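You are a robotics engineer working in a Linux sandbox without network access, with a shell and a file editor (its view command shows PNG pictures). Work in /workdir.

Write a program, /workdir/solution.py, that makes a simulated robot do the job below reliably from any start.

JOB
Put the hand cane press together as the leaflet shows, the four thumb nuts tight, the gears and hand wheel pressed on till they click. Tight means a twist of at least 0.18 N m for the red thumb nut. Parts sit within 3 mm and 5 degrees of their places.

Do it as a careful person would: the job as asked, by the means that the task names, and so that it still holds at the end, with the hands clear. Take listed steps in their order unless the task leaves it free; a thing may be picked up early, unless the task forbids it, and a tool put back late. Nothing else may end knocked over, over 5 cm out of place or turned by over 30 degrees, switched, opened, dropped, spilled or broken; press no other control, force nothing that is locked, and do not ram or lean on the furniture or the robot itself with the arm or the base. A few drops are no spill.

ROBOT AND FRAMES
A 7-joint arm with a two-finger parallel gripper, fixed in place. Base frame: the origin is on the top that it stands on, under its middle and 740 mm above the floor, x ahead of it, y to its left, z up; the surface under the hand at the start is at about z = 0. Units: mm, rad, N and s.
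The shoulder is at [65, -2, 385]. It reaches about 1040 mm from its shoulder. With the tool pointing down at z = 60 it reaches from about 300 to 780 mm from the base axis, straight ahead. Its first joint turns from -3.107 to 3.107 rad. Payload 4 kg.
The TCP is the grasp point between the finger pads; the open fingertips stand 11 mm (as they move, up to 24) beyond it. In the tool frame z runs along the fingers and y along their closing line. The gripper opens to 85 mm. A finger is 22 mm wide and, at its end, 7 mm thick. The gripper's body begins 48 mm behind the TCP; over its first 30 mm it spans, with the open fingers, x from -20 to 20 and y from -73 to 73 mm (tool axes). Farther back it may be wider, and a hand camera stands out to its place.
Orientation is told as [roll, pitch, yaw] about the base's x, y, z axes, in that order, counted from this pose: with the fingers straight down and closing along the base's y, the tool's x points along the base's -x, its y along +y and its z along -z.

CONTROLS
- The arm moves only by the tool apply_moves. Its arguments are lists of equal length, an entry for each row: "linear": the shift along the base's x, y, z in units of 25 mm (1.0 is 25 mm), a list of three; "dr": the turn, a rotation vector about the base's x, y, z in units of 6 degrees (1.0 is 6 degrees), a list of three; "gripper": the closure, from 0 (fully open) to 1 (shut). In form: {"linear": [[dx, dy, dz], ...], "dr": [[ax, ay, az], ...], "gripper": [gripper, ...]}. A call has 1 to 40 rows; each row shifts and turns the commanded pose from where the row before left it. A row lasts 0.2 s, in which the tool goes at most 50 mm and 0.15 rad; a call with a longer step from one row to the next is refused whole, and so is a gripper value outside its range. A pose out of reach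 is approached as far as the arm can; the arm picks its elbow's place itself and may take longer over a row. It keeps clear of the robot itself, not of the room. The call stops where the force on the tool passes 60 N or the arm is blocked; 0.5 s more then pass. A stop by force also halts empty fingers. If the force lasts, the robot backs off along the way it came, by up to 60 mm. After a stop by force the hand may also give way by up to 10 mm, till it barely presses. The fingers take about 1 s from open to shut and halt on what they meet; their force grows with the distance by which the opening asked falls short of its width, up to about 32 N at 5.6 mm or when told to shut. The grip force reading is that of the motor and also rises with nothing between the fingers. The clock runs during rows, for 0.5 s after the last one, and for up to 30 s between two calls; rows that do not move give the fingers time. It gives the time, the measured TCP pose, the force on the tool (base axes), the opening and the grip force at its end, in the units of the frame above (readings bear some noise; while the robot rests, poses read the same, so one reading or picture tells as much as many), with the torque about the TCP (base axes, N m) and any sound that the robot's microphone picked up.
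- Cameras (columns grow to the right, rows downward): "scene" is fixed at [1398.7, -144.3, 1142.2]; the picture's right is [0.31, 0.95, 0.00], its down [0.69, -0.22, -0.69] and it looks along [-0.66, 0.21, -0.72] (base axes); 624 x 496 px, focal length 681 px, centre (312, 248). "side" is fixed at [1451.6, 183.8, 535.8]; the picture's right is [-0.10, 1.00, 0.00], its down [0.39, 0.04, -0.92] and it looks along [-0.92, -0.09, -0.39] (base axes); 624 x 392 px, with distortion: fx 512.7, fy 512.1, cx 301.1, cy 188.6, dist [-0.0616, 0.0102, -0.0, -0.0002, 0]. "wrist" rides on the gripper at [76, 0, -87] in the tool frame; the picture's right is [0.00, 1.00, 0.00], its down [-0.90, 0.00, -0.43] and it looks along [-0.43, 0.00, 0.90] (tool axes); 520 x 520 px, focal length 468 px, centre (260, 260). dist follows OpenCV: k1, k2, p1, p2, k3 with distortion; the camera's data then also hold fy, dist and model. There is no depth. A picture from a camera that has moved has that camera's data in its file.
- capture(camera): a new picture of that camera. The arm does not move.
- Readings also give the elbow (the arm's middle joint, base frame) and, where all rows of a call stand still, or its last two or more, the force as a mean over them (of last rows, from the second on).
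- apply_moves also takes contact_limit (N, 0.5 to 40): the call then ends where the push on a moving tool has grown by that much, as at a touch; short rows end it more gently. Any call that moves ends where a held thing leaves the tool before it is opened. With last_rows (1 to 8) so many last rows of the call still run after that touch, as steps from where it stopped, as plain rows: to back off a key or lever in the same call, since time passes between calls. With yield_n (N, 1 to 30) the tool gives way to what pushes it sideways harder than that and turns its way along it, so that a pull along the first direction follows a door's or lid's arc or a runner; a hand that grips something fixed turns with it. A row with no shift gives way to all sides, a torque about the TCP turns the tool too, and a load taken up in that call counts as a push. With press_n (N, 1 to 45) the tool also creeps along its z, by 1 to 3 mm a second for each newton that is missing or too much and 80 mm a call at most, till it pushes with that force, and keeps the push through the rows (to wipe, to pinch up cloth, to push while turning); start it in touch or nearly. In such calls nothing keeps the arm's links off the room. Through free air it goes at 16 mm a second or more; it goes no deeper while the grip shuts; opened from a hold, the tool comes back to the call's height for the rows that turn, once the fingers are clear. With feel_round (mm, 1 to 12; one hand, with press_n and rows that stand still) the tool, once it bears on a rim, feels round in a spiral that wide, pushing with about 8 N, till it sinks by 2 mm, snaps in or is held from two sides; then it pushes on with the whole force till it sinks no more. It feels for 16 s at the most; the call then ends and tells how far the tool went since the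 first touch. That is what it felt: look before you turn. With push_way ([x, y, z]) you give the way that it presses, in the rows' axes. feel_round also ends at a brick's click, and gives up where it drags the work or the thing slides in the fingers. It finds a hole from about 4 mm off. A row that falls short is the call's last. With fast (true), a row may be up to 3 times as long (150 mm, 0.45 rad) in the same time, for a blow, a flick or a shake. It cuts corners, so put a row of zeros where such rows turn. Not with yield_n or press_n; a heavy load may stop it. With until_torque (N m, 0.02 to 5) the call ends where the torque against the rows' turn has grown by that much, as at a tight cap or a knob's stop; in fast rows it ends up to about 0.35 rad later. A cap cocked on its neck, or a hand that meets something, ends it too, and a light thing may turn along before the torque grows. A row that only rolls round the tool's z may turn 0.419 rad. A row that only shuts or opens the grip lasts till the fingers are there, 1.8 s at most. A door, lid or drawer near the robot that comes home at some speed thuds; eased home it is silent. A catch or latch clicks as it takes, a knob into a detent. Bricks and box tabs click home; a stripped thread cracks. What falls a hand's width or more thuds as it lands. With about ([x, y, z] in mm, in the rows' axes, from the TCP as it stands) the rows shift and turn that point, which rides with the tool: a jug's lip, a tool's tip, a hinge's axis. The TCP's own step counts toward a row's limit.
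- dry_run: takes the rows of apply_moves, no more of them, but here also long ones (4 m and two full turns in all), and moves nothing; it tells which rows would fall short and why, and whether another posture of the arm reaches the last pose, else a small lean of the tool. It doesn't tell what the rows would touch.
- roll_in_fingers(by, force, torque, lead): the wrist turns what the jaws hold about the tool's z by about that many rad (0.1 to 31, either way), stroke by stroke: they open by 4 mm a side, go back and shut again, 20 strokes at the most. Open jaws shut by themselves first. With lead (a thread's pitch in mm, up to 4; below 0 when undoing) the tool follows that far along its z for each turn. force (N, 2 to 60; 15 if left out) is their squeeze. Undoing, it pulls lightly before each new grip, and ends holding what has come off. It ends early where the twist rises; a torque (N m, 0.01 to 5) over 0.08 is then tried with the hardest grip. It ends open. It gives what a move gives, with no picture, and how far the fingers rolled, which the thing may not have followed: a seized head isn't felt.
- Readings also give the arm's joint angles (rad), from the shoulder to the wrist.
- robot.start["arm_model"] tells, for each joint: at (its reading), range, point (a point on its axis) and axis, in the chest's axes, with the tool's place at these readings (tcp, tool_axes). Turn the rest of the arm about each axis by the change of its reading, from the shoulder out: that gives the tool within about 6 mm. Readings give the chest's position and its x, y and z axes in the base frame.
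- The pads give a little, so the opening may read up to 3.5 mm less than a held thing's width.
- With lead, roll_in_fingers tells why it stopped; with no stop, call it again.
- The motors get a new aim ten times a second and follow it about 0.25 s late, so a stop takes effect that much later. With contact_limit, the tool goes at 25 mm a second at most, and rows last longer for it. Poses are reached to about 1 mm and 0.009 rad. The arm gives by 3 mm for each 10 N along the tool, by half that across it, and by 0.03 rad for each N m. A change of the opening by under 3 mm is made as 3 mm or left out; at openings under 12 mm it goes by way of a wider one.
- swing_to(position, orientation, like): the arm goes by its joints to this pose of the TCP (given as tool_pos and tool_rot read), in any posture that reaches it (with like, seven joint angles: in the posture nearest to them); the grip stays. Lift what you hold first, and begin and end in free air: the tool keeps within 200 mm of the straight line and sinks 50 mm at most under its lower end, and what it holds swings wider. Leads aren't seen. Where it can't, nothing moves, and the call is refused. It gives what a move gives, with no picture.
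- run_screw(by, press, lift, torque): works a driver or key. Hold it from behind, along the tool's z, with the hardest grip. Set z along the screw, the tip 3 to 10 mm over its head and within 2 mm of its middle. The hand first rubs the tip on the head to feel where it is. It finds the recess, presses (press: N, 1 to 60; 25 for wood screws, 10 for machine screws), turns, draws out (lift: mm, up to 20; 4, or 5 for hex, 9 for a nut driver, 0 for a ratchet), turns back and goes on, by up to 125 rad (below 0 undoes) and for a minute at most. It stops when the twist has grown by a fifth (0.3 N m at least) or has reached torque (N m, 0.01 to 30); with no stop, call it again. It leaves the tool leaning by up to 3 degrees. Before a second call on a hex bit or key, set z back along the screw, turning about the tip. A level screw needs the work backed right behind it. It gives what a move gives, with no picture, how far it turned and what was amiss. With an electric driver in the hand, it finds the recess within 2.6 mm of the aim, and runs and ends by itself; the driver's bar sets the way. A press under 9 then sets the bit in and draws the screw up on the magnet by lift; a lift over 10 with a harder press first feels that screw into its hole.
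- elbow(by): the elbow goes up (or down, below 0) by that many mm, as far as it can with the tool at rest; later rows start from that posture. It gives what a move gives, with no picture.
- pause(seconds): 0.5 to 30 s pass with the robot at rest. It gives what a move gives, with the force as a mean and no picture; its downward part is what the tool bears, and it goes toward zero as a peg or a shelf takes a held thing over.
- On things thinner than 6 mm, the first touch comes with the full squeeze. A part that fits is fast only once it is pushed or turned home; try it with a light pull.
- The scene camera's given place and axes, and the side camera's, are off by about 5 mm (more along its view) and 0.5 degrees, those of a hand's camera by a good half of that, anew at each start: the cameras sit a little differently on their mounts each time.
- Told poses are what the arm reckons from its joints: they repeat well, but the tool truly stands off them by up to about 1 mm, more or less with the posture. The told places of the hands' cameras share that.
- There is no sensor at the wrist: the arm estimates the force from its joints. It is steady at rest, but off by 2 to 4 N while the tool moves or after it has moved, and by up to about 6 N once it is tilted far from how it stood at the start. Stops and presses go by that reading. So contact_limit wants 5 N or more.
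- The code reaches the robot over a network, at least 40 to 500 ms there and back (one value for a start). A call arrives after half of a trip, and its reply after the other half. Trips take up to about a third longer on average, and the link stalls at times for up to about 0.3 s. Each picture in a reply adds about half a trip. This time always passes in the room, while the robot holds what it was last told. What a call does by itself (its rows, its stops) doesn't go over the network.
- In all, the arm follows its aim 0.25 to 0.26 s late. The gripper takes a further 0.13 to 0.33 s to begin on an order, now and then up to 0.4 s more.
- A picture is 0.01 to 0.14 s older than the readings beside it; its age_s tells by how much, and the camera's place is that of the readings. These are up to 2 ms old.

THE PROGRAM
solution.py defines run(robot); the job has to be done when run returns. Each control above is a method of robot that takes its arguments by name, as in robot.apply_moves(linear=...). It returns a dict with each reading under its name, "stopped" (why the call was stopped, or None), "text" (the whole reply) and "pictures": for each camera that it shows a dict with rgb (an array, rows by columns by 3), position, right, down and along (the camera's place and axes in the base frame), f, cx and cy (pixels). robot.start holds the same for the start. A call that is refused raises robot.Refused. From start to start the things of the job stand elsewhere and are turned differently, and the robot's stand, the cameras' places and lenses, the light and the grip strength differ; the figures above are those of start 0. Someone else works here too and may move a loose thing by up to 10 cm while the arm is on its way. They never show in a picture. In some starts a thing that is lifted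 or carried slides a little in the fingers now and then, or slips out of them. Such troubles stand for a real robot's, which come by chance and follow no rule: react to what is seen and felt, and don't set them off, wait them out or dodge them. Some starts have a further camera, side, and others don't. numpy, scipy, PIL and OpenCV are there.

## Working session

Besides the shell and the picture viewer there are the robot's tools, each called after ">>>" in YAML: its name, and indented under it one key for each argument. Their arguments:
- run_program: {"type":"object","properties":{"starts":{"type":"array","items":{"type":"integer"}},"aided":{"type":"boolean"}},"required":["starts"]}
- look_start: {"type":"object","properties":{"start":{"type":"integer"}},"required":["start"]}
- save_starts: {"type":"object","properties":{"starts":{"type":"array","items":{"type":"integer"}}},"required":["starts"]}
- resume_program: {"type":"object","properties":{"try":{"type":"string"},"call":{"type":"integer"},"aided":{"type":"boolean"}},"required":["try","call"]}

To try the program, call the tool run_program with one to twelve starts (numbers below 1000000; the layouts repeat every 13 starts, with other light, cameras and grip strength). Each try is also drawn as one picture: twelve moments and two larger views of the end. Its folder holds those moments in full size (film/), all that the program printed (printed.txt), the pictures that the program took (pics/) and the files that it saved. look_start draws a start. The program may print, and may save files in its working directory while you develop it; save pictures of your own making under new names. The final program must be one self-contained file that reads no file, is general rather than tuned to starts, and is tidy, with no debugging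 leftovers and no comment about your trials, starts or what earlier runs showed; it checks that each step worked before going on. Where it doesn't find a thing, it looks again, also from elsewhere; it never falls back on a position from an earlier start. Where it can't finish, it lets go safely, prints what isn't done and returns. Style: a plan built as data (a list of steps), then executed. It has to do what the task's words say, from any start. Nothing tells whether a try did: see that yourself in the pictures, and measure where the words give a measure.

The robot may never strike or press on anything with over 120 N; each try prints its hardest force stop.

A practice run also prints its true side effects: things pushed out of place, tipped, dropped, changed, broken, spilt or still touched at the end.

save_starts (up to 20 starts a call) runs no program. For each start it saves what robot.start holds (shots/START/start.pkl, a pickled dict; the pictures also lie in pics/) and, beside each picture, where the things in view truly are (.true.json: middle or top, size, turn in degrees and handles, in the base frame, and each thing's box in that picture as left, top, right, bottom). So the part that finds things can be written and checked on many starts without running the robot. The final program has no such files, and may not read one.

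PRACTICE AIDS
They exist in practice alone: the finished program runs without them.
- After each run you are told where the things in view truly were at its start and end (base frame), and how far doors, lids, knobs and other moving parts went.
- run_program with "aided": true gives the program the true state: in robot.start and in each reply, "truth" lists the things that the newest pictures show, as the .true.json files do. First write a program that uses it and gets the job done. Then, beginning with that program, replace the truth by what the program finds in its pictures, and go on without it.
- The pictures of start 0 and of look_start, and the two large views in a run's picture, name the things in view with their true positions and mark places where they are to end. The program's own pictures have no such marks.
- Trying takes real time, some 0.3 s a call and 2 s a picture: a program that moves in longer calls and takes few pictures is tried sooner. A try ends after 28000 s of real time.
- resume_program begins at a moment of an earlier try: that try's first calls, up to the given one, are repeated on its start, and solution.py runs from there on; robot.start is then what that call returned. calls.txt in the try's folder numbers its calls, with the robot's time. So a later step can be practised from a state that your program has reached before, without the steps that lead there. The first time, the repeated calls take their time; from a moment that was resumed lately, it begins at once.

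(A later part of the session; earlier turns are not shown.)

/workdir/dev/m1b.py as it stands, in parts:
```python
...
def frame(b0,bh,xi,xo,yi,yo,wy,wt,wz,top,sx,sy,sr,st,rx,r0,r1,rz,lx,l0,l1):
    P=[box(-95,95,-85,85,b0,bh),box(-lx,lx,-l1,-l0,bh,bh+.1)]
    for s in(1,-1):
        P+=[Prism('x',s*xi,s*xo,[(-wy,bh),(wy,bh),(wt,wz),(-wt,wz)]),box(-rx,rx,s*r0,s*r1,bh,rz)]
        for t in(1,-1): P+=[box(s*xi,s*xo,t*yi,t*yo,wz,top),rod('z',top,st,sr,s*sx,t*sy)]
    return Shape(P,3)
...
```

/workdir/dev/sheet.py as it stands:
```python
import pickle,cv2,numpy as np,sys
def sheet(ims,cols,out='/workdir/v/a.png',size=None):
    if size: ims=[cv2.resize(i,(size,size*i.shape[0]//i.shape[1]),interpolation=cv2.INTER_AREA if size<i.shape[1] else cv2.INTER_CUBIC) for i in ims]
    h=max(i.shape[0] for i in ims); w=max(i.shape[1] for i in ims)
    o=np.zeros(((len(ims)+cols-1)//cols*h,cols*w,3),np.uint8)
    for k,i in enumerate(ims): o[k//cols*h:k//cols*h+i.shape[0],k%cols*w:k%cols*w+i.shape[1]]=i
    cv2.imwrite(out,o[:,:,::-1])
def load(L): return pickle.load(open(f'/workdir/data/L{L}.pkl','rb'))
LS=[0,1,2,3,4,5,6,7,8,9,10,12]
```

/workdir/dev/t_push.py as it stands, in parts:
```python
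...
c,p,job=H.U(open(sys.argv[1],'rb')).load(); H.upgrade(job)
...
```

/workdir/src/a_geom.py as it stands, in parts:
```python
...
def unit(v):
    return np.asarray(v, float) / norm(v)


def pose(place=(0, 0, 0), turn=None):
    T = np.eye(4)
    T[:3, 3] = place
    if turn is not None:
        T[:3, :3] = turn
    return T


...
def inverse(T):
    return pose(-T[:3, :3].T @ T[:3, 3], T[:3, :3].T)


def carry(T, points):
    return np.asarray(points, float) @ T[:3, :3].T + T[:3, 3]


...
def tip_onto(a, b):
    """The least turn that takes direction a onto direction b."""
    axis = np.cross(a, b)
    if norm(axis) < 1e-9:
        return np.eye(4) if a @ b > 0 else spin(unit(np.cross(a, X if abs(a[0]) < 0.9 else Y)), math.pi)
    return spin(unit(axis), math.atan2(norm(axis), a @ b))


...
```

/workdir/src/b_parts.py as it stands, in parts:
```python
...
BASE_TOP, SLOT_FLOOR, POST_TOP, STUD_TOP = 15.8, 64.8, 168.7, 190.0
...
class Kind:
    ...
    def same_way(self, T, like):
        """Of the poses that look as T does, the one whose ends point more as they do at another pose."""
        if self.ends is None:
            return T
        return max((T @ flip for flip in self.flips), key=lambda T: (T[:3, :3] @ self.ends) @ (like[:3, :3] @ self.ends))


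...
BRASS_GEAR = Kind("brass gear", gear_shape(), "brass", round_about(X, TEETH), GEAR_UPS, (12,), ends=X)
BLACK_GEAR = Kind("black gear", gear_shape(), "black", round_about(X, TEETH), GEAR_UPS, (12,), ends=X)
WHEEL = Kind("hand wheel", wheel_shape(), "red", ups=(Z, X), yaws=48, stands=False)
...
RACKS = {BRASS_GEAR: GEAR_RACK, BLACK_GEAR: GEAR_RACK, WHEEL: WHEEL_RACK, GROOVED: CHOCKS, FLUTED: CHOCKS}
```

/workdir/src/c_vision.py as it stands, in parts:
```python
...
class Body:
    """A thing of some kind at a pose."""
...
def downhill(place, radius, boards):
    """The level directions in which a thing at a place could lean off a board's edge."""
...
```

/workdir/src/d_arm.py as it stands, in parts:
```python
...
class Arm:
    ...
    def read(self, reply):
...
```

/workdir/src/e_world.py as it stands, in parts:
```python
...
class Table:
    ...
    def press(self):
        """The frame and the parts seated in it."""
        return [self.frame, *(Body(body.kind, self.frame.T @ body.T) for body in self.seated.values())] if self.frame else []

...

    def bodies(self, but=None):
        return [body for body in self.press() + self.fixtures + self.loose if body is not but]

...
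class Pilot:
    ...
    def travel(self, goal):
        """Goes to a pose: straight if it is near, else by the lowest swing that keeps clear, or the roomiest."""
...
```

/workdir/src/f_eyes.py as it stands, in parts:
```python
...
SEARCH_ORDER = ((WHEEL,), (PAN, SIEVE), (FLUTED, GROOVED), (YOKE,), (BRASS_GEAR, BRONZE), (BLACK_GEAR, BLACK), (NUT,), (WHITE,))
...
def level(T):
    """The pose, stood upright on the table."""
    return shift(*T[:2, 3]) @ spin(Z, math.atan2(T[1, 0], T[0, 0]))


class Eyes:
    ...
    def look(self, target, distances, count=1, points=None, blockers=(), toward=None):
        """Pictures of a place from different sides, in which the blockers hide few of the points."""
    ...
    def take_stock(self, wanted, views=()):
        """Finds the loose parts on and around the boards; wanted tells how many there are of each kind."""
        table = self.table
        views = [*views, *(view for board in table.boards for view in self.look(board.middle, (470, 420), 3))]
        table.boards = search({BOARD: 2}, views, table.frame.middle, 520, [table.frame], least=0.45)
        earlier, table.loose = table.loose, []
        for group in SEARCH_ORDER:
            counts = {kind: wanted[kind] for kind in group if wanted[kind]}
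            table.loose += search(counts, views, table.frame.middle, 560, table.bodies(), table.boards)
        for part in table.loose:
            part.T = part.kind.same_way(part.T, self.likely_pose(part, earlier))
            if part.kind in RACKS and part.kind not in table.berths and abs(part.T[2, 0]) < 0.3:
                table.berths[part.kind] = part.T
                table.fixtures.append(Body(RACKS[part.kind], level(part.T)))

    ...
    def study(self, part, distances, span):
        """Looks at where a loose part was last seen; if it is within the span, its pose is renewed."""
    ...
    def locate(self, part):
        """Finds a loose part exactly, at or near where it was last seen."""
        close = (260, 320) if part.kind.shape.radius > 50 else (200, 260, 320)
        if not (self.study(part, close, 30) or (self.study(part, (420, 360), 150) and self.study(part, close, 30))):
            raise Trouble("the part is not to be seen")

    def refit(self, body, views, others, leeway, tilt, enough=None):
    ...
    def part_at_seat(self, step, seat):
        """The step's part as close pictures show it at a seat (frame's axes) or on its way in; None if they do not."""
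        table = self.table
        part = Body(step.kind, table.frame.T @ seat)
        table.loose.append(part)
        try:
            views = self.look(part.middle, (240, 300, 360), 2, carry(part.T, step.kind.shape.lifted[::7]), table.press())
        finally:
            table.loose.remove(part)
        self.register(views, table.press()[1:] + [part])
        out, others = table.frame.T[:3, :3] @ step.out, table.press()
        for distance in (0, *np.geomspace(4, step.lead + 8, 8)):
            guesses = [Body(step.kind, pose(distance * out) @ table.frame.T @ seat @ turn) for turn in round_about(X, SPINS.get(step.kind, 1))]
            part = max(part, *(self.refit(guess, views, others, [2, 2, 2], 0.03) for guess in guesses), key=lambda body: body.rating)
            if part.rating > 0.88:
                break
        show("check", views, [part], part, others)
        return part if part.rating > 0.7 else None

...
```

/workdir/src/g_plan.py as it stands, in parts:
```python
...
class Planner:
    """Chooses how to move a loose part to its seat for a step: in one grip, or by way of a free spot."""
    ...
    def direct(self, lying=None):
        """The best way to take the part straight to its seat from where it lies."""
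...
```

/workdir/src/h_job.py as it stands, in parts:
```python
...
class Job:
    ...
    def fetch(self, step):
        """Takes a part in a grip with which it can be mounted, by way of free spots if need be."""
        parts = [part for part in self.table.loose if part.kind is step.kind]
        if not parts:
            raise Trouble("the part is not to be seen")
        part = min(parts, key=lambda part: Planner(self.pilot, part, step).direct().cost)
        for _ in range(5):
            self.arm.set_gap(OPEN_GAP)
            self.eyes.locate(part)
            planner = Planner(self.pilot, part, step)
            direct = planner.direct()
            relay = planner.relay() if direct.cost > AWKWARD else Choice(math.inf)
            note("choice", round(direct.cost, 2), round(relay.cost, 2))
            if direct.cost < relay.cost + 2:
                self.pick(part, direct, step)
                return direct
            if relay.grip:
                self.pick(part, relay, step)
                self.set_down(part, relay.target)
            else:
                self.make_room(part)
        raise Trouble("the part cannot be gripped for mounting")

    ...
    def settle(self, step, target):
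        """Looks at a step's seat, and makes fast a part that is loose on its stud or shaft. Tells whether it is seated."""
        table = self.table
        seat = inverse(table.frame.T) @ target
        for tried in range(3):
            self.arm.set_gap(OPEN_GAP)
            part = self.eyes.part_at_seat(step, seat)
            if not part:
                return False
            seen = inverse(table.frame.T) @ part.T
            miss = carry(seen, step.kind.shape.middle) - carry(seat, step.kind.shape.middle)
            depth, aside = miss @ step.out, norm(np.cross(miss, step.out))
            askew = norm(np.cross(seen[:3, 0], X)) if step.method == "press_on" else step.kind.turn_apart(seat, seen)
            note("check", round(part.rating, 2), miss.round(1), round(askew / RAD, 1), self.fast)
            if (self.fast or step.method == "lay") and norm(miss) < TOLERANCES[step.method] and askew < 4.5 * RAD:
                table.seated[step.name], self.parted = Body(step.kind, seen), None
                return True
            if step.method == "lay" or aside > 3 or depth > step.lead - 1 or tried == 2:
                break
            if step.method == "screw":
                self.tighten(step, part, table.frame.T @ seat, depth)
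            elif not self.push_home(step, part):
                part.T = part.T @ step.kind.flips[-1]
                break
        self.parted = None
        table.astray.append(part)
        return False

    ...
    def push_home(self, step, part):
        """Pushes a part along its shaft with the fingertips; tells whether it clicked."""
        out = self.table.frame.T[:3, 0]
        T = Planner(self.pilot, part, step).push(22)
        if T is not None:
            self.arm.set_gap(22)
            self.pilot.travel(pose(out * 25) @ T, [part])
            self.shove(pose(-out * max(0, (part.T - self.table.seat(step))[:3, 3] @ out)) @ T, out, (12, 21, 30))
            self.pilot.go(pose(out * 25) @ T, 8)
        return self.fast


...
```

```bash
cd /workdir && cat src/c_vision.py
```

```text
from b_parts import *  # part

# -------------------------------------------------------------------- vision


# How much a pixel is of each colour, from log(red / green), log(green / blue) and
# log(brightness), all taken against the table's colour, and from the edges around it.
TINTS = {
    "red": lambda rg, gb, light, busy: ramp(rg - 0.3 * np.maximum(gb, 0), 0.25, 0.5),
    "green": lambda rg, gb, light, busy: ramp(rg, -0.15, -0.3) * ramp(gb, -0.14, -0.04),
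    "blue": lambda rg, gb, light, busy: ramp(rg, -0.08, -0.18) * ramp(gb, -0.1, -0.18),
    "brass": lambda rg, gb, light, busy: ramp(gb, 0.33, 0.5) * ramp(rg, -0.05, 0.05) * ramp(rg - 0.3 * gb, 0.4, 0.25),
    "wood": lambda rg, gb, light, busy: (ramp(gb, 0.07, 0.15) * ramp(gb, 0.5, 0.36) * ramp(rg, 0.0, 0.06)
                                         * ramp(rg, 0.35, 0.25) * ramp(light, -0.9, -0.6)),
    "black": lambda rg, gb, light, busy: ramp(light, -0.4, -0.8) * ramp(abs(rg), 0.25, 0.15) * ramp(gb, 0.3, 0.18),
    "white": lambda rg, gb, light, busy: (ramp(light, -1.0, -0.65) * ramp(gb, 0.17, 0.09) * ramp(abs(rg), 0.14, 0.08)
                                          * np.maximum(0.2 + 0.6 * busy, ramp(light - cv2.blur(np.maximum(light, -0.15), (81, 81)), 0.08, 0.2))),
    "steel": lambda rg, gb, light, busy: (ramp(gb, 0.12, 0.04) * ramp(gb, -0.24, -0.16) * ramp(abs(rg), 0.2, 0.12)
                                          * (0.2 + 0.4 * busy + 0.4 * ramp(rg + gb, -0.03, -0.09))),
    "print": lambda rg, gb, light, busy: busy * ramp(gb, 0.2, 0.1) * ramp(light, -1.2, -0.6),
}


def tone_of(light):
    """Light on a scale on which the camera's grain is alike in dark and bright places."""
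    return 16 * np.sqrt(light + 6)


def way_of(directions):
    """Which of the eight edge maps belongs to each direction in the picture."""
    return np.rint(np.arctan2(directions[..., 1], directions[..., 0]) * 8 / math.pi).astype(int) % 8


class View:
    """One picture with its camera, and maps of its edges and colours."""

    def __init__(self, picture, mount=np.eye(4), hand=None, white=None):
        axes = Rotation.from_matrix(np.c_[picture["right"], picture["down"], picture["along"]]).as_matrix()
        self.told = pose(picture["position"], axes)
        self.camera = self.told @ mount
        self.hand = hand
        self.slack = 1.0
        self.focal = picture["f"]
        self.centre = np.array([picture["cx"], picture["cy"]]) - 0.5
        self.rgb = np.asarray(picture["rgb"], np.uint8)
        self.size = np.array(self.rgb.shape[1::-1])
        self.light = cv2.GaussianBlur(np.float32(self.rgb), (0, 0), 0.7)
        self.white = self.usual_white() if white is None else white
        self.maps = {}

    def usual_white(self):
        """A first guess at the table's colour: that of the bright and plain pixels within the arm's reach."""
        uv = np.mgrid[0:self.size[0]:4, 0:self.size[1]:4].reshape(2, -1).T
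        near = uv[norm(self.ground(uv, 0)[:, :2], axis=1) < 900]
        colours = self.rgb[near[:, 1], near[:, 0]] if len(near) > 100 else self.rgb.reshape(-1, 3)
        bright = colours[colours[:, 2] >= np.percentile(colours[:, 2], 70)]
        return np.median(bright, 0)

    def kept(self, key, make):
        if key not in self.maps:
            self.maps[key] = make()
        return self.maps[key]

    def tint(self, colour):
        """How much each pixel is of a colour, from 0 to 1."""
        def make():
            r, g, b = np.log((cv2.GaussianBlur(self.light, (0, 0), 0.5) + 8) / np.float32(self.white + 8)).transpose(2, 0, 1)
            return np.float16(TINTS[colour](r - g, g - b, g, self.busy()))
        return self.kept(colour, make)

    def slopes(self):
        """The strength of the edges across each of eight directions, in per cent."""
        def make():
            du, dv = (cv2.Sobel(tone_of(self.light), -1, *way, scale=0.125) for way in ((1, 0), (0, 1)))
            uu, uv, vv = (du * du).sum(2), (du * dv).sum(2), (dv * dv).sum(2)
            strength, way = np.sqrt(uu + vv), np.arctan2(2 * uv, uu - vv)
            strength = ramp(strength / (strength + 8), 0.2, 0.8)
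            return np.uint8([100 * strength * np.maximum(np.cos(way - k * math.pi / 4), 0) ** 1.5 for k in range(8)])
        return self.kept("slopes", make)

    def busy(self):
        """How near each pixel is to edges, from 0 to 1."""
        return self.kept("busy", lambda: ramp(cv2.GaussianBlur(np.float32(self.slopes().max(0)), (0, 0), 5), 2, 12))

    def grain(self, slack):
        """The edge maps, spread by so many pixels, with less worth where edges run every way."""
        def make():
            disc = cv2.getStructuringElement(cv2.MORPH_ELLIPSE, (2 * slack + 1,) * 2)
            maps = np.array([cv2.GaussianBlur(cv2.dilate(m, disc), (0, 0), 0.6 * slack) for m in self.slopes()])
            return np.int8(maps - maps.sum(0, np.int16) // 16)
        return self.kept(slack, make)

    def cells(self, uv):
        """The rows and columns nearest to places in the picture."""
        uv = np.clip(uv + 0.5, 0, self.size - 1).astype(np.intp)
        return uv[..., 1], uv[..., 0]

    @property
    def eye(self):
        return self.camera[:3, 3]

    def pixels(self, points):
        q = carry(inverse(self.camera), points)
        return q[..., :2] / np.maximum(q[..., 2:], 1) * self.focal + self.centre

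    def ground(self, pixels, height):
        """Where the rays through the pixels meet a level plane."""
        rays = np.c_[(np.reshape(pixels, (-1, 2)) - self.centre) / self.focal, np.ones(np.size(pixels) // 2)]
        rays = rays @ self.camera[:3, :3].T
        return self.eye + rays * ((height - self.eye[2]) / np.minimum(rays[:, 2:], -0.05))

    def shows(self, points, others=(), border=4):
        """Which points are in the picture and not hidden by the hand or by other bodies."""
        uv = self.pixels(points)
        seen = ((uv > border) & (uv < self.size - 1 - border)).all(1)
        for body in [*others, *filter(None, [self.hand])]:
            if seen.any() and body.may_block(points[seen], self.eye):
                local = inverse(body.T)
                seen[seen] = ~body.kind.shape.blocks(carry(local, points[seen]), carry(local, self.eye))
        return seen

    def edge_peaks(self, uv, normals, reach):
        """Offsets and strengths of the edges that cross lines of so many pixels either way."""
        steps = np.arange(-reach - 1, reach + 1.01, 0.5)
        profile = 0
        for aside in (-1.5, 0, 1.5):
            line = uv[:, None] + normals[:, None] * steps[:, None] + normals[:, None, ::-1] * (-aside, aside)
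            profile = profile + cv2.remap(self.light, line.astype(np.float32), None, cv2.INTER_LINEAR,
                                          borderMode=cv2.BORDER_REPLICATE) / 3
        slope = norm(profile[:, 2:] - profile[:, :-2], axis=2)
        before, here, after = slope[:, :-2], slope[:, 1:-1], slope[:, 2:]
        tone = tone_of(profile)
        contrast = norm(tone[:, 3:-1] - tone[:, 1:-3], axis=2)
        peak = (here >= before) & (here > after) & (contrast > 2)
        finer = 0.25 * (after - before) / np.maximum(2 * here - after - before, 1e-6)
        return steps[2:-2] + np.where(peak, finer, 0), np.where(peak, contrast / (contrast + 10), 0)

    def edge_points(self, shape, T, others=(), most=600):
        """The edge points that should show: their indices, their places in the camera's axes,
        the outward normals of their planes of sight, and which of them are on the outline."""
        local = inverse(self.camera) @ T
        k, outline = shape.seen_from(inverse(local)[:3, 3])
        q = carry(local, shape.points[k])
        planes = np.cross(q, shape.tangents[k] @ local[:3, :3].T)
        planes[(planes @ local[:3, :3] * shape.faces[k].sum(1)).sum(1) < 0] *= -1
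        width = norm(planes[:, :2], axis=1)
        keep = np.flatnonzero((width > 0.25 * q[:, 2]) & self.shows(carry(T, shape.lifted[k]), others))
        if len(keep) > most:
            keep = keep[np.linspace(0, len(keep) - 1, most).astype(int)]
        return k[keep], q[keep], planes[keep] / width[keep, None], outline[keep]


class Body:
    """A thing of some kind at a pose."""

    def __init__(self, kind, T, rating=0.0):
        self.kind, self.T, self.rating = kind, T, rating

    @property
    def middle(self):
        return carry(self.T, self.kind.shape.middle)

    def may_block(self, points, eye, margin=0.0):
        rays, to_middle = points - eye, self.middle - eye
        nearest = rays * np.clip(rays @ to_middle / (rays ** 2).sum(1), 0, 1)[:, None]
        return (norm(nearest - to_middle, axis=1) < self.kind.shape.radius + margin).any()


def fit(shape, guess, views, spread, reaches=(8, 5, 3, 2), others=(), mount_spread=None):
    """The pose near a guess at which the shape's edges lie on those of the pictures, and that pose
    as each picture has it (the arm tells a camera's place to about a millimetre only).

    spread is a square root of the guess's covariance, in the shape's own axes. With mount_spread the
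    camera's place on the hand is fitted too, and the views are changed to match.
    """
    T, count = guess, len(views)
    slips = np.zeros((count, 3))
    slack = [0.001 if count == 1 else view.slack * (0.2 + 0.002 * norm(view.eye - guess[:3, 3])) for view in views]
    sigmas = np.r_[np.ones(6), np.full(6, 1e-6) if mount_spread is None else mount_spread, np.repeat(slack, 3)]
    trust = np.diag(sigmas ** -2.0)
    trust[:6, :6] = np.linalg.inv(spread @ spread.T)
    for reach in reaches:
        rows = []
        for n, view in enumerate(views):
            k, q, planes, _ = view.edge_points(shape, pose(slips[n]) @ T, others)
            if len(k) > 5:
                slope = planes * view.focal / q[:, 2:]
                own = slope @ (inverse(view.camera) @ T)[:3, :3]
                jacobian = np.c_[own, np.cross(shape.points[k], own), -slope, -np.cross(q, slope), np.zeros((len(k), 3 * count))]
                jacobian[:, 12 + 3 * n:15 + 3 * n] = slope @ view.camera[:3, :3].T
                found = view.edge_peaks(q[:, :2] / q[:, 2:] * view.focal + view.centre, planes[:, :2], reach)
                rows.append((jacobian, *found, np.full((len(k), 1), min(0.5, 60 / len(k)))))
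        if not rows:
            break
        jacobian, places, strengths, weights = (np.vstack(part) for part in zip(*rows))
        remount = np.zeros(6) if mount_spread is None else offset(views[0].camera, views[0].told)
        pull = trust @ np.r_[offset(T, guess), remount, -slips.ravel()]
        step = np.zeros(len(pull))
        for blur in np.geomspace(reach / 2, max(reach / 5, 0.6), 6):
            votes = strengths * np.exp(-0.5 * ((places - (jacobian @ step)[:, None]) / blur) ** 2)
            total = votes.sum(1)
            weighted = jacobian * (weights[:, 0] * total / (total + 0.15) / blur ** 2)[:, None]
            step = np.linalg.solve(weighted.T @ jacobian + trust,
                                   weighted.T @ ((votes * places).sum(1) / (total + 1e-9)) + pull)
        T = nudge(T, step[:6])
        slips += step[12:].reshape(-1, 3)
        if mount_spread is not None:
            for view in views:
                view.camera = nudge(view.camera, step[6:12])
    return T, [pose(slip) @ T for slip in slips]


def spread_of(T, shifts, turns, centre=(0, 0, 0), axes=np.eye(3)):
    """Leeway along and about the given axes (base frame), through a point of the shape, as fit takes it."""
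    local = T[:3, :3].T @ axes
    lever = np.cross(centre, local.T).T
    return np.block([[local * shifts, lever * turns], [np.zeros((3, 3)), local * turns]])


def rate(kind, poses, views, others=(), enough=None):
    """How well the pictures bear out a thing at its pose in each: about 1 if it is there, under 0.5 if not.

    The rating is cut where the shares of the thing that show in the pictures add up to less than enough.
    """
    shape = kind.shape
    total, weight = 0.0, 0.0
    for T, view in zip(poses, views):
        k, q, planes, outline = view.edge_points(shape, T, others)
        filling = carry(T, shape.filling)
        filling = filling[view.shows(filling, others)]
        if len(k) < 12 or len(filling) < 5 or not outline.any():
            continue
        uv, normals, scale = q[:, :2] / q[:, 2:] * view.focal + view.centre, planes[:, :2], view.focal / q[:, 2].mean()
        places, strengths = view.edge_peaks(uv, normals, 3)
        near = np.exp(-0.5 * (places / max(0.9, 0.45 * scale)) ** 2)
        edges = np.average((ramp(strengths, 0.1, 0.5) * near).max(1), weights=1 + outline)
        tint = view.tint(kind.colour)
        around = (uv + normals * (3 + scale))[outline]
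        colour = tint[view.cells(view.pixels(filling))].mean() - 0.6 * tint[view.cells(around)].mean()
        if kind.ribs:
            along = view.pixels(carry(T, X)) - view.pixels(T[:3, 3])
            ribbed = view.slopes()[(way_of(along), *view.cells(view.pixels(filling)))].mean()
            colour -= 0.5 * ramp(kind.ribs * (ribbed - 5.5), 2.5, -2.5)
        share = len(filling) / len(shape.filling)
        total += share * (0.8 * edges + 0.5 * colour)
        weight += share
    return total / max(weight, enough or (0.3 if len(views) == 1 else 1.25))


def beyond_boards(points, boards):
    """How far outside the nearest board each point is; below 0 over a board."""
    beyond = np.full(len(points), 1e4)
    for board in boards:
        beyond = np.minimum(beyond, (abs(carry(inverse(board.T), points)[:, :2]) - BOARD_HALF).max(1))
    return beyond


def floor_height(points, boards):
    return BOARD_TOP * (beyond_boards(points, boards) < 0)


def rise(shape, T, boards, moves=np.zeros((1, 1, 3))):
    """How far a shape has to rise, after each of the moves, to just touch the table or a board."""
    points = carry(T, shape.points)
    points = points[points[:, 2] < points[:, 2].min() + BOARD_TOP]
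    points = points[np.argsort(points[:, 2])][::1 + len(points) // 60] + moves
    return (floor_height(points.reshape(-1, 3), boards).reshape(len(moves), -1) - points[..., 2]).max(1)


def downhill(place, radius, boards):
    """The level directions in which a thing at a place could lean off a board's edge."""
    ways = []
    for board in boards:
        local = carry(inverse(board.T), place)[:2]
        beyond = abs(local) - BOARD_HALF
        if beyond.max() < radius + 5:
            ways += [board.T[:3, k] * np.sign(local[k]) for k in (0, 1) if beyond[k] > -8]
    return ways + [unit(sum(ways))] if len(ways) == 2 else ways


def seeds(kind, views, centre, span, others, boards):
    """Places around a centre where the pictures show the kind's colour, the likeliest first."""
    step = max(3.0, kind.shape.radius / 12)
    line = np.arange(-span, span + 1, step)
    grid = np.stack(np.meshgrid(line + centre[0], line + centre[1], [np.ptp(kind.shape.corners[:, 2]) / 2 + 5]), -1).reshape(-1, 3)
    heat, weight = np.zeros(len(grid)), np.full(len(grid), 0.05)
    for view in views:
        seen = view.shows(grid)
        tint = view.tint(kind.colour)[view.cells(view.pixels(grid))] * seen
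        lit = np.flatnonzero(tint > 0.05)
        if len(lit):
            taken = lit[~view.shows(view.ground(view.pixels(grid[lit]), 0), others)]
            tint[taken], seen[taken] = 0, False
        heat += tint
        weight += 0.15 + 0.85 * seen
    heat = (heat / weight).reshape(len(line), -1) ** 1.5
    heat = sum(share * cv2.GaussianBlur(heat, (0, 0), size * kind.shape.radius / step) for share, size in ((1, 0.3), (-0.8, 1)))
    width = 2 * round(0.4 * kind.shape.radius / step) + 1
    peaks = np.flatnonzero((heat == cv2.dilate(heat, np.ones((width, width)))) & (heat > 0.04))
    nearness = ramp(beyond_boards(grid[peaks], boards), 120, -10)
    return grid[peaks[np.argsort(-heat.ravel()[peaks] * (0.15 + nearness ** 2))]]


def ways_to_lie(kind, place, boards):
    leans = [spin(np.cross(Z, way), tilt) for way in downhill(place, kind.shape.radius, boards) for tilt in kind.tilts]
    return kind.rests + [lean @ rest for lean in leans for rest in kind.rests if kind is not NUT or rest[2, 2] > 0.99]


def scan(kind, views, seed, turns, others, boards, keep=5):
    """Of the given turns and the places near a seed, the few that match the pictures best."""
    shape = kind.shape
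    step = max(2.0, shape.radius / 16)
    line = np.arange(-8, 9) * step
    moves = np.stack(np.meshgrid(line, line, [0]), -1).reshape(-1, 1, 3)
    near = [[body for body in others if body.may_block(seed[None], view.eye, shape.radius)] for view in views]
    on_edge = abs(beyond_boards(seed[None], boards)[0]) < shape.radius + line[-1]
    guesses = []
    for turn in turns:
        T = pose(seed) @ turn @ pose(-shape.middle)
        T = shift(z=rise(shape, T, boards)[0]) @ T
        if on_edge:
            moves[:, 0, 2] = rise(shape, T, boards, moves * (1, 1, 0))
        score, weight = np.zeros(len(moves)), 0.0
        for view, blockers in zip(views, near):
            filling = carry(T, shape.filling[:30])
            filling = filling[view.shows(filling, blockers)]
            if len(filling) < 6:
                continue
            k, q, planes, outline = view.edge_points(shape, T, blockers, most=70)
            if outline.sum() < 5:
                continue
            slack = max(1, round(0.7 * step * view.focal / q[:, 2].mean()))
            uv = view.pixels(carry(T, shape.points[k]) + moves)
            tint = view.tint(kind.colour)
            score += len(filling) / 30 * (
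                0.01 * view.grain(slack)[(way_of(planes), *view.cells(uv))].mean(1)
                + 0.5 * tint[view.cells(view.pixels(filling + moves))].mean(1)
                - 0.4 * tint[view.cells(uv[:, outline] + planes[outline, :2] * (2 + 1.5 * slack))].mean(1))
            weight += len(filling) / 30
        guesses.append((score.max() / max(weight, 1.5), pose(moves[score.argmax(), 0]) @ T))
    guesses.sort(key=lambda guess: -guess[0])
    usual = [guess for guess in guesses[keep:] if guess[1][2, 2] > 0.8]
    return [T for _, T in guesses[:keep] + usual[:2]]


def reaches_for(error, place, views):
    """Ever shorter ranges, in pixels, in which to seek the edges of a thing that is known to so many mm."""
    first = np.clip(max(error * view.focal / norm(place - view.eye) for view in views), 4, 24)
    return np.rint(np.geomspace(first, 2, 2 + round(2 * math.log(first / 2))))


def refine(kind, guess, views, others, boards):
    """A body fitted to the pictures from a rough guess; it lies level unless it is on a board's edge."""
    shape = kind.shape
    middle = carry(guess, shape.middle)
    leans = kind.tilts and (abs(guess[2, :3]).max() < 0.98 or downhill(middle, shape.radius, boards))
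    tilt = 0.15 if leans else 0.3 / shape.radius
    spread = spread_of(guess, [shape.radius / 4, shape.radius / 4, 3 if leans else 1.5], [tilt, tilt, 0.2], shape.middle)
    T, poses = fit(shape, guess, views, spread, reaches_for(max(3.5, shape.radius / 14), middle, views), others)
    return Body(kind, T, rate(kind, poses, views, others))


def candidates(kind, views, centre, span, others, boards, count, turns, patience):
    """Bodies fitted at one seed after another, till enough of them are sure."""
    found, sure = [], []
    for k, seed in enumerate(seeds(kind, views, centre, span, others, boards)[:count + patience]):
        if len(sure) >= count and k > count:
            break
        guesses = scan(kind, views, seed, turns(kind, seed, boards), others, boards)
        best = max((refine(kind, T, views, others, boards) for T in guesses), key=lambda body: body.rating)
        found.append(best)
        if best.rating > 0.85 and not any(overlap(best, body) for body in sure):
            sure.append(best)
    return found


def overlap(one, other):
    """Whether two bodies claim the same room."""
    small, large = sorted((one, other), key=lambda body: body.kind.shape.radius)
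    points = carry(inverse(large.T) @ small.T, small.kind.shape.filling)
    corners = large.kind.shape.corners
    return ((points > corners.min(0)) & (points < corners.max(0))).all(1).mean() > 0.25


def search(wanted, views, centre, span, others=(), boards=(), least=0.55, turns=ways_to_lie, patience=14):
    """The things that the pictures show around a centre, the surest first; wanted tells how many of each kind."""
    found = [body for kind, count in wanted.items()
             for body in candidates(kind, views, centre, span, others, boards, count, turns, patience)]
    best, rivals = [], [body for body in others if body.kind in wanted or body.kind.ribs]
    for body in sorted(found, key=lambda body: -body.rating):
        room = sum(other.kind is body.kind for other in best) < wanted[body.kind]
        if room and body.rating > least and not any(overlap(body, other) for other in best + rivals):
            best.append(body)
    missing = Counter(wanted) - Counter(body.kind for body in best)
    if best and missing:
        best += search(missing, views, centre, span, [*others, *best], boards, least, turns, patience)
    return best
```

```bash
cd /workdir && cat dev/s_dev.py dev/harness.py; ls dev runs data
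```

```text
import sys; sys.path.insert(0,'/workdir/dev')
import harness as H
from harness import *
def run(robot):
    robot=H.spy(robot); stop=open('/workdir/dev/stop.txt').read().strip()
    if robot.start['clock']>1: job=H.restore(robot.start); h_job.ATTEMPTS=int(open('/workdir/dev/tries.txt').read())
    else:
        job=Job(robot); job.survey()
    for k,step in enumerate(PLAN):
        if step.name in job.table.seated: continue
        job.arm.follow([job.arm.aim]); H.save(job,f'{k:02d}')
        if stop and step.name.startswith(stop): break
        note('STEP',step.name)
        try: job.carry_out(step)
        except Trouble as t: print('FAILED',t); break
    H.save(job,'end'); print('cpu',round(time.process_time()))
"""dev wrapper: imports src, pickles state per step, saves overlays."""
import os; os.environ['OPENBLAS_NUM_THREADS']='1'
import sys,pickle,copyreg,glob,time,traceback
sys.path[:0]=['/workdir/src','/workdir/dev']
import a_geom,b_parts,c_vision,d_arm,e_world,f_eyes,g_plan,h_job
from h_job import *
sys.modules['g_job']=h_job
from vis import draw,eul
import cv2
KINDS={k.name:k for k in vars(b_parts).values() if isinstance(k,Kind)}
def kind_by_name(n): return KINDS[n]
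copyreg.pickle(Kind,lambda k:(kind_by_name,(k.name,)))
class Spy:
    def __init__(s,r): s.r=r; s.start=r.start; s.Refused=r.Refused; s.n=0; s.clock=r.start.get('clock',0); s.log=open('log.txt','w',buffering=1)
    def __getattr__(s,name):
        f=getattr(s.r,name)
        def g(**k):
            o=f(**k); s.n+=1
            if 'clock' in o: s.clock=o['clock']
            opts={a:b for a,b in k.items() if a not in('linear','dr','gripper','position','orientation','like')}
            extra={a:b for a,b in o.items() if a not in ('stopped','text','clock','tool_pos','tool_rot','ft_force','ft_torque','finger_gap','finger_force','joint angles','elbow','chest position','chest axes','truth','pictures') and 'joints allow' not in a}
            s.log.write(f"#{s.n} t{s.clock} {name} {len(k.get('linear',[])) or ''} {opts or ''} "+(f"p{o['tool_pos']} f{o['ft_force']} gap{o['finger_gap']}/{o['finger_force']} J{o['joint angles'][2]},{o['joint angles'][6]} {o['stopped'] or ''} {extra or ''}" if 'tool_pos' in o else '')+'\n')
            if name not in('apply_moves','capture','swing_to') or 'feel_round' in k or 'press_n' in k: s.log.write('    '+' | '.join(l for l in o['text'].split('\n') if l.split(':')[0] not in o)[:600]+'\n')
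            return o
        return g
SPY=None
def note(*a):
    SPY.log.write('  > '+' '.join(str(x) for x in a)+'\n')
def show(name,views,bodies,crop=None,others=()):
    ims=[draw(v,bodies,crop,size=520 if crop is None else 360,others=others) for v in views]
    if ims: cv2.imwrite(f'o{SPY.n:03d}_{name.replace(" ","_")}.jpg',np.hstack(ims)[:,:,::-1])
class P(pickle.Pickler):
    def persistent_id(s,o): return 'robot' if o is SPY else None
class U(pickle.Unpickler):
    def persistent_load(s,p): return SPY
def save(job,tag):
    job.arm.reply={k:v for k,v in job.arm.reply.items() if k!='pictures'}
    with open(f'state_{SPY.n:03d}_{tag}.pkl','wb') as f: P(f).dump((job.arm.reply['clock'],job.arm.reply['tool_pos'],job))
    note('STATE',tag)
def restore(start):
    for fn in sorted(glob.glob('/workdir/runs/*/state_*.pkl'),key=os.path.getmtime,reverse=True):
        try: c,p,job=U(open(fn,'rb')).load()
        except Exception: continue
        if abs(c-start['clock'])<20 and norm(np.subtract(p,start['tool_pos']))<1.5:
            print('resumed',fn[14:]); upgrade(job); job.arm.read(start); return job
    raise SystemExit('no state')
def spy(robot):
    global SPY
    SPY=Spy(robot); return SPY
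_search=c_vision.search
def search_logged(wanted,views,*a,**k):
    t=time.process_time(); r=_search(wanted,views,*a,**k)
    note('search',[(b.kind.name,round(float(b.rating),2),eul(b.T).tolist()) for b in r] or ('NONE',[k.name for k in wanted]),f'{time.process_time()-t:.1f}s')
    if len(views)<=2 and wanted: show(next(iter(wanted)).name,views,r,r[0] if len(r)==1 else None)
    return r
f_eyes.search=search_logged
h_job.note=f_eyes.note=e_world.note=note; h_job.show=f_eyes.show=show

def upgrade(job):
    t=job.table
    if not hasattr(t,'racked'): t.racked=set(RACKS)
    if t.seated and not all(k in [s.name for s in PLAN] for k in t.seated): t.seated={s.name:b for s,b in zip(PLAN,t.seated.values())}
    if not hasattr(job,'lost_at'): job.lost_at=None
    if not hasattr(job,'taken'): job.taken=None
    if not hasattr(job.arm,'clicked'): job.arm.clicked=False
data:
L0.pkl
L1.pkl
L10.pkl
L12.pkl
L2.pkl
L3.pkl
L4.pkl
L5.pkl
L6.pkl
L7.pkl
L8.pkl
L9.pkl
found0.pkl
found1.pkl
found10.pkl
found12.pkl
found2.pkl
found3.pkl
found4.pkl
found5.pkl
found6.pkl
found7.pkl
found8.pkl
found9.pkl
mounts.pkl

dev:
__pycache__
base.py
hand.py
harness.py
joint.py
joint2.py
lg.sh
m1.py
m1b.py
m2.py
m2b.py
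measure.py
mont.py
par.sh
s_dev.py
s_survey.py
sheet.py
src_v1
stop.txt
t1.py
t_cal.py
t_close.py
t_col.py
t_foc.py
t_gear.py
t_gear2.py
t_gfaces.py
t_leaf.py
t_meas.py
t_ortho.py
t_path.py
t_plan.py
t_push.py
t_scene.py
t_seed.py
t_show.py
t_stand.py
t_survey.py
t_sv.py
t_why.py
tries.txt
vis.py

runs:
002_start1
003_start1
004_start1
005_start10
006_start0
007_start3
008_start10
010_start13
010_start20
011_start14
011_start15
011_start16
011_start17
011_start18
011_start19
011_start21
011_start22
011_start23
011_start25
012_start0
012_start2
013_start0
014_start0
014_start1
014_start10
014_start12
014_start2
014_start3
014_start4
014_start5
014_start6
014_start7
014_start8
014_start9
015_start10
016_start10
017_start10
018_start0
018_start1
018_start2
018_start5
018_start9
019_start9
020_start9
021_start9
022_start9
023_start9
024_start9
025_start9
026_start9
```

```bash
cd /workdir && cp -r src dev/src_v2 && python3 - <<'EOF'
import re
def sub(fn,a,b,n=1):
    s=open(fn).read(); assert s.count(a)>=1,(fn,a); open(fn,'w').write(s.replace(a,b,n))
sub('src/e_world.py','''    def bodies(self, but=None):''','''    def on_frame(self, part):
        """Whether a loose part is in or on the press rather than on the table."""
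        x, y, z = carry(inverse(self.frame.T), part.middle)
        return abs(x) < 135 and abs(y) < 85 and z > BASE_TOP + 3

    @contextlib.contextmanager
    def with_loose(self, part):
        """Counts a part among the loose ones for a while."""
        self.loose.append(part)
        try:
            yield
        finally:
            self.loose.remove(part)

    def bodies(self, but=None):''')
sub('src/f_eyes.py','''        earlier, table.loose = table.loose, []
        for group in SEARCH_ORDER:
            counts = {kind: wanted[kind] for kind in group if wanted[kind]}
''','''        earlier, table.loose = table.loose, list(filter(table.on_frame, table.loose))
        wanted = wanted - Counter(part.kind for part in table.loose)
        for group in SEARCH_ORDER:
            counts = {kind: wanted[kind] for kind in group if wanted[kind]}
''')
sub('src/f_eyes.py','''            if part.kind in RACKS and part.kind not in table.berths and abs(part.T[2, 0]) < 0.3:''','''            if part.kind in RACKS and part.kind not in table.berths and abs(part.T[2, 0]) < 0.3 and not table.on_frame(part):''')
sub('src/f_eyes.py','''self.study(part, close, 30))):
            raise''','''self.study(part, close, 30))):
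            self.table.loose.remove(part)
            raise''')
sub('src/f_eyes.py','''        table.loose.append(part)
        try:
            views = self.look(part.middle, (240, 300, 360), 2, carry(part.T, step.kind.shape.lifted[::7]), table.press())
        finally:
            table.loose.remove(part)
''','''        with table.with_loose(part):
            views = self.look(part.middle, (240, 300, 360), 2, carry(part.T, step.kind.shape.lifted[::7]), table.press())
''')
sub('src/h_job.py','''        table.astray.append(part)''','''        table.loose.append(part)''')
sub('src/h_job.py','''            self.pilot.travel(pose(out * 25) @ T, [part])
''','''            with self.table.with_loose(part):
                self.pilot.travel(pose(out * 25) @ T)
''')
sub('src/h_job.py','''key=lambda part: Planner(self.pilot, part, step).direct().cost)''','''key=lambda part: (not self.table.on_frame(part), Planner(self.pilot, part, step).direct().cost))''')
sub('dev/harness.py','''    if not hasattr(t,'racked'): t.racked=set(RACKS)
''','''    if not hasattr(t,'berths'):
        w=[p for p in t.loose if p.kind is WHEEL]
        for p in t.loose:
            if p.kind in(BRASS_GEAR,BLACK_GEAR) and w: p.T=p.kind.same_way(p.T,w[0].T)
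        t.berths={p.kind:p.T for p in t.loose if p.kind in RACKS}
    if not hasattr(job,'parted'): job.parted=None; job.fast=False
''')
EOF
cat dev/t_plan.py dev/par.sh; cat dev/t_push.py; cat dev/lg.sh
```

```text
import os; os.environ['OPENBLAS_NUM_THREADS']='1'
import sys,pickle,time; sys.path[:0]=['/workdir/src','/workdir/dev']
from g_plan import *
import b_parts
KINDS={k.name:k for k in vars(b_parts).values() if isinstance(k,Kind)}
from sheet import load,LS
LEAF={0:(385.2,-54.9,139.7),2:(467.2,136.9,53.4),4:(425.8,138.8,42.5),5:(175,414,91.9),6:(179.8,430.4,97.9),7:(390.8,120.5,48.8),8:(182.4,326.1,90.1),9:(379.5,124.6,51.5),10:(411.6,-127,-.3)}
class R: pass
def mk(L):
    r=R(); r.start=load(L)['start']; t=Table(); j=Pilot(Arm(r),t)
    bs,bo=pickle.load(open(f'/workdir/data/found{L}.pkl','rb'))
    t.frame=Body(FRAME,bs[0][1]); t.boards=[Body(BOARD,T) for T in bo]; t.loose=[Body(KINDS[n],T) for n,T in bs[1:]]; t.level=0
    if L in LEAF: t.fixtures.append(Body(LEAFLET,shift(*LEAF[L][:2])@spin(Z,LEAF[L][2]*RAD)))
    if L==1: t.fixtures.append(Body(LEAFLET,t.frame.T@spin(Z,-112.4*RAD)@spin(Z,-.3*RAD)@shift(81,171)))
    t.fixtures+=[Body(RACKS[p.kind],level(p.T)) for p in t.loose if p.kind in RACKS]
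    return j
def tl(T): return f"{math.degrees(math.acos(min(1,-T[2,2]))):.0f}"
if __name__=='__main__':
  for L in map(int,sys.argv[1:]):
    j=mk(L); t=j.table; out=[]; t0=time.time()
    for st in PLAN:
        t1=time.time(); s=st.name[:3]
        p=min((p for p in t.loose if p.kind is st.kind),key=lambda p:Planner(j,p,st).direct().cost)
        for n in range(4):
            pl=Planner(j,p,st); c=pl.direct()
            if c.cost<5: break
            r=pl.relay()
            if r.cost+2>=c.cost: break
            s+=f" R[{c.cost:.0f}>{r.cost:.1f}:{tl(p.T@r.grip.T)},{tl(r.target@r.grip.T)} lean{pl.lean(p.T)/RAD:.0f}>{pl.lean(r.target)/RAD:.0f}]"; p.T=r.target
        out.append(s+f" {c.cost:.1f}"+(f"({tl(p.T@c.grip.T)},{tl(c.target@c.grip.T)})" if c.grip and c.cost>2 else '')+(f"<{time.time()-t1:.0f}s>" if time.time()-t1>4 else '')+' |')
        t.loose.remove(p); t.seated[st.name]=Body(st.kind,st.seat)
    print(L,*out,round(time.time()-t0),flush=True)
export OMP_NUM_THREADS=1 OPENBLAS_NUM_THREADS=1; python3 $1 6 7 8 9 10 12 > /tmp/o2 2>&1 & python3 $1 0 1 2 3 4 5; wait; cat /tmp/o2
import sys; sys.path.insert(0,'/workdir/dev')
import harness as H
from harness import *
class S: 
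    log=open('/dev/null','w'); n=0
H.SPY=S()
c,p,job=H.U(open(sys.argv[1],'rb')).load(); H.upgrade(job)
F=inverse(job.table.frame.T)
for step in PLAN[16:]:
    part=[b for b in job.table.loose if b.kind is step.kind][0]
    part.T=job.table.seat(step)
    t=time.time();T=Planner(job.pilot,part,step).push(22)
    print(step.name,T is not None and ((F@T)[:3].round(2).tolist(),job.arm.posture(T).joints.round(2)),time.time()-t)
    job.table.loose.remove(part); job.table.seated[step.name]=Body(step.kind,step.seat)
# usage: lg.sh dir [from-pattern]
sed -n "/${2:-STEP}/,\$p" $1/log.txt | grep -e '>' -e '^    ' -e press_n -e sound -e click | grep -v -e STATE | sed 's/  */ /g; s/\[ /[/g; s/-0\. /0 /g; s/\b0\. /0 /g; s/the force on the tool changed by as much as was asked; the commanded pose now lies on the row.s line, as far along as the tool got/TOUCH/g' | cut -c1-${3:-200}
```

```bash
cd /workdir && python3 - <<'EOF'
s=open('dev/t_plan.py').read()
s=s.replace('''    t.fixtures+=[Body(RACKS[p.kind],level(p.T)) for p in t.loose if p.kind in RACKS]
''','''    w=[p for p in t.loose if p.kind is WHEEL][0]
    for p in t.loose:
        if p.kind in(BRASS_GEAR,BLACK_GEAR): p.T=p.kind.same_way(p.T,w.T)
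        elif p.kind.ends is not None: p.T=p.kind.same_way(p.T,tip_onto(Z, unit(Z + sum(downhill(p.middle, 60, t.boards)) / 2)))
    t.berths={p.kind:p.T for p in t.loose if p.kind in RACKS}
    t.fixtures+=[Body(RACKS[p.kind],level(p.T)) for p in t.loose if p.kind in RACKS]
''')
open('dev/t_plan.py','w').write(s)
EOF
time bash dev/par.sh dev/t_plan.py
```

```text
0 jui 0.2 | pul 2.0(12,12) | bro 1.0 | bro 1.8 | gro 1.4 | whi 0.3 | whi 2.1(0,0) | flu 2.0(20,25) | bla 0.1 | bla 0.7 | yok 0.6 | yok 3.0(0,0) | thu 0.1 | thu 0.1 | thu 0.3 | thu R[inf>2.2:17,30 lean46>0] 0.1 | bra 1.1 | bla 0.6 | han 0.0 | 18
1 jui 3.4(12,12) | pul 4.8(12,12) | bro 1.7 | bro R[inf>1.7:15,15 lean0>0] 0.3 | gro 0.5 | whi 1.3 | whi 2.0(0,0) | flu 0.1 | bla 0.7 | bla 0.7 | yok 2.0(0,0) | yok 2.2(0,0) | thu 0.1 | thu 0.1 | thu R[inf>3.3:30,30 lean1>0] 0.1<7s> | thu R[inf>1.5:21,30 lean50>0] 0.1<7s> | bra 4.2(15,23) | bla 0.9 | han 1.2 | 28
2 jui 3.5(0,0) | pul 3.5(12,12) | bro 0.7 | bro 0.8 | gro 0.0 | whi 0.3 | whi 0.8 | flu 0.0 | bla 0.1 | bla 0.2 | yok 0.7 | yok 0.8 | thu 0.2 | thu R[inf>1.6:29,30 lean1>0] 0.1<6s> | thu R[inf>1.2:14,15 lean1>0] 0.1<5s> | thu R[inf>1.4:15,30 lean45>0] 0.1<7s> | bra 5.1(9,10)<58s> | bla 2.7(10,27) | han 2.3(45,45) | 83
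3 jui 3.6(12,12) | pul 4.2(12,12) | bro 0.3 | bro 1.6 | gro 0.9 | whi 0.3 | whi 1.2 | flu 0.0 | bla 0.1 | bla 0.7 | yok 0.7 | yok 2.1(0,0) | thu 0.1 | thu 1.6 | thu R[inf>1.9:29,30 lean1>0] 0.1 | thu R[inf>1.6:29,30 lean1>0] 0.1 | bra R[5>2.0:10,10 lean0>0] 0.9<6s> | bla 4.3(9,9) | han 2.6(45,45) | 19
4 jui 3.6(12,12) | pul 4.5(12,12) | bro 0.3 | bro 1.1 | gro 0.0 | whi 0.3 | whi 1.1 | flu 0.0 | bla 0.1 | bla 0.7 | yok 0.7 | yok 1.2 | thu 1.5 | thu R[inf>1.6:29,30 lean1>0] 0.1 | thu R[inf>1.3:14,15 lean1>0] 0.2 | thu R[inf>1.2:11,15 lean4>0] 0.1 | bra 3.0(10,10) | bla 1.3 | han 1.7 | 18
5 jui 4.1(24,24) | pul 3.2(12,12) | bro 1.8 | bro R[inf>1.4:15,15 lean0>0] 0.3 | gro 1.5 | whi 0.9 | whi R[inf>19.7:0,0 lean90>90] R[inf>19.3:0,0 lean90>90] R[inf>19.3:0,0 lean90>90] R[inf>19.3:0,0 lean90>90] inf | flu 0.5 | bla 0.7 | bla 2.2(10,10) | yok 0.7 | yok 1.9 | thu 0.1 | thu 1.8 | thu R[inf>1.6:14,15 lean1>0] 0.1 | thu R[inf>1.6:29,30 lean1>0] 0.1 | bra 5.4(0,0)<64s> | bla 4.7(9,9) | han 2.8(45,45) | 81
6 jui 3.7(24,24) | pul 3.6(12,12) | bro 0.3 | bro 1.7 | gro 0.2 | whi 0.3 | whi 0.3 | flu 0.0 | bla 0.1 | bla 0.7 | yok 0.7 | yok 1.3 | thu R[inf>1.3:15,15 lean0>0] 0.1 | thu R[inf>1.6:30,30 lean1>0] 0.1 | thu R[inf>1.2:14,15 lean1>0] 0.1 | thu R[inf>16.7:15,30 lean90>45] R[inf>1.7:0,45 lean45>0] 0.1 | bra 5.0(1,0)<5s> | bla 2.9(10,27) | han 2.6(36,36) | 21
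7 jui 3.6(12,12) | pul 4.4(12,12) | bro 0.3 | bro 1.6 | gro 0.0 | whi 1.0 | whi 1.5 | flu 0.0 | bla 0.1 | bla 0.7 | yok 1.2 | yok 1.3 | thu 0.2 | thu 0.2 | thu R[inf>1.3:14,15 lean1>0] 0.2<4s> | thu R[inf>1.6:29,30 lean1>0] 0.1 | bra 2.9(9,10) | bla 1.4 | han 1.7 | 17
8 jui 3.3(24,24) | pul 3.7(12,12) | bro 1.4 | bro R[inf>1.3:20,20 lean2>0] 0.3 | gro 1.0 | whi 1.1 | whi R[inf>1.4:15,15 lean0>0] 0.3 | flu 0.0 | bla 0.7 | bla 0.9 | yok 1.5 | yok 1.9 | thu 0.1 | thu 1.1 | thu 2.0 | thu R[inf>1.8:29,30 lean1>0] 0.2 | bra 6.2(1,0)<41s> | bla 4.3(9,9) | han 2.7(45,45) | 59
9 jui 2.4(6,12) | pul 3.5(12,12) | bro 0.4 | bro 0.9 | gro 0.9 | whi 0.3 | whi 0.3 | flu 0.0 | bla 0.1 | bla 1.8 | yok 0.6 | yok 2.2(0,0) | thu 1.5 | thu R[inf>1.6:30,30 lean0>0] 0.1 | thu R[inf>1.6:28,30 lean2>0] 0.1 | thu R[inf>26.2:46,17 lean43>45] 0.8<7s> | bra 5.3(1,0)<55s> | bla 4.2(9,9) | han 2.5(45,45) | 76
10 jui 3.9(12,12) | pul 4.9(12,12) | bro 0.5 | bro 1.5 | gro 0.0 | whi 0.3 | whi 1.3 | flu 0.0 | bla 0.1 | bla 0.7 | yok 0.7 | yok 1.2 | thu 0.2 | thu 0.3 | thu 1.0 | thu R[inf>1.5:17,30 lean14>0] 0.1 | bra 4.3(10,10) | bla 2.7(10,28) | han 2.2(31,31) | 15
12 jui 4.9(24,24) | pul 4.4(12,12) | bro 2.5(0,0) | bro R[inf>1.3:20,20 lean1>0] 0.3 | gro 0.0 | whi 0.3 | whi 1.1 | flu 0.0 | bla 0.7 | bla 2.2(20,20) | yok 1.8 | yok 2.4(10,10) | thu 0.2 | thu 2.0(0,0) | thu R[inf>1.4:15,15 lean1>0] 0.3 | thu R[inf>3.1:22,60 lean47>0] 0.3 | bra 4.4(9,10) | bla 1.4 | han 1.8 | 17
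real	4m9.031s
user	7m30.747s
sys	0m0.513s
```

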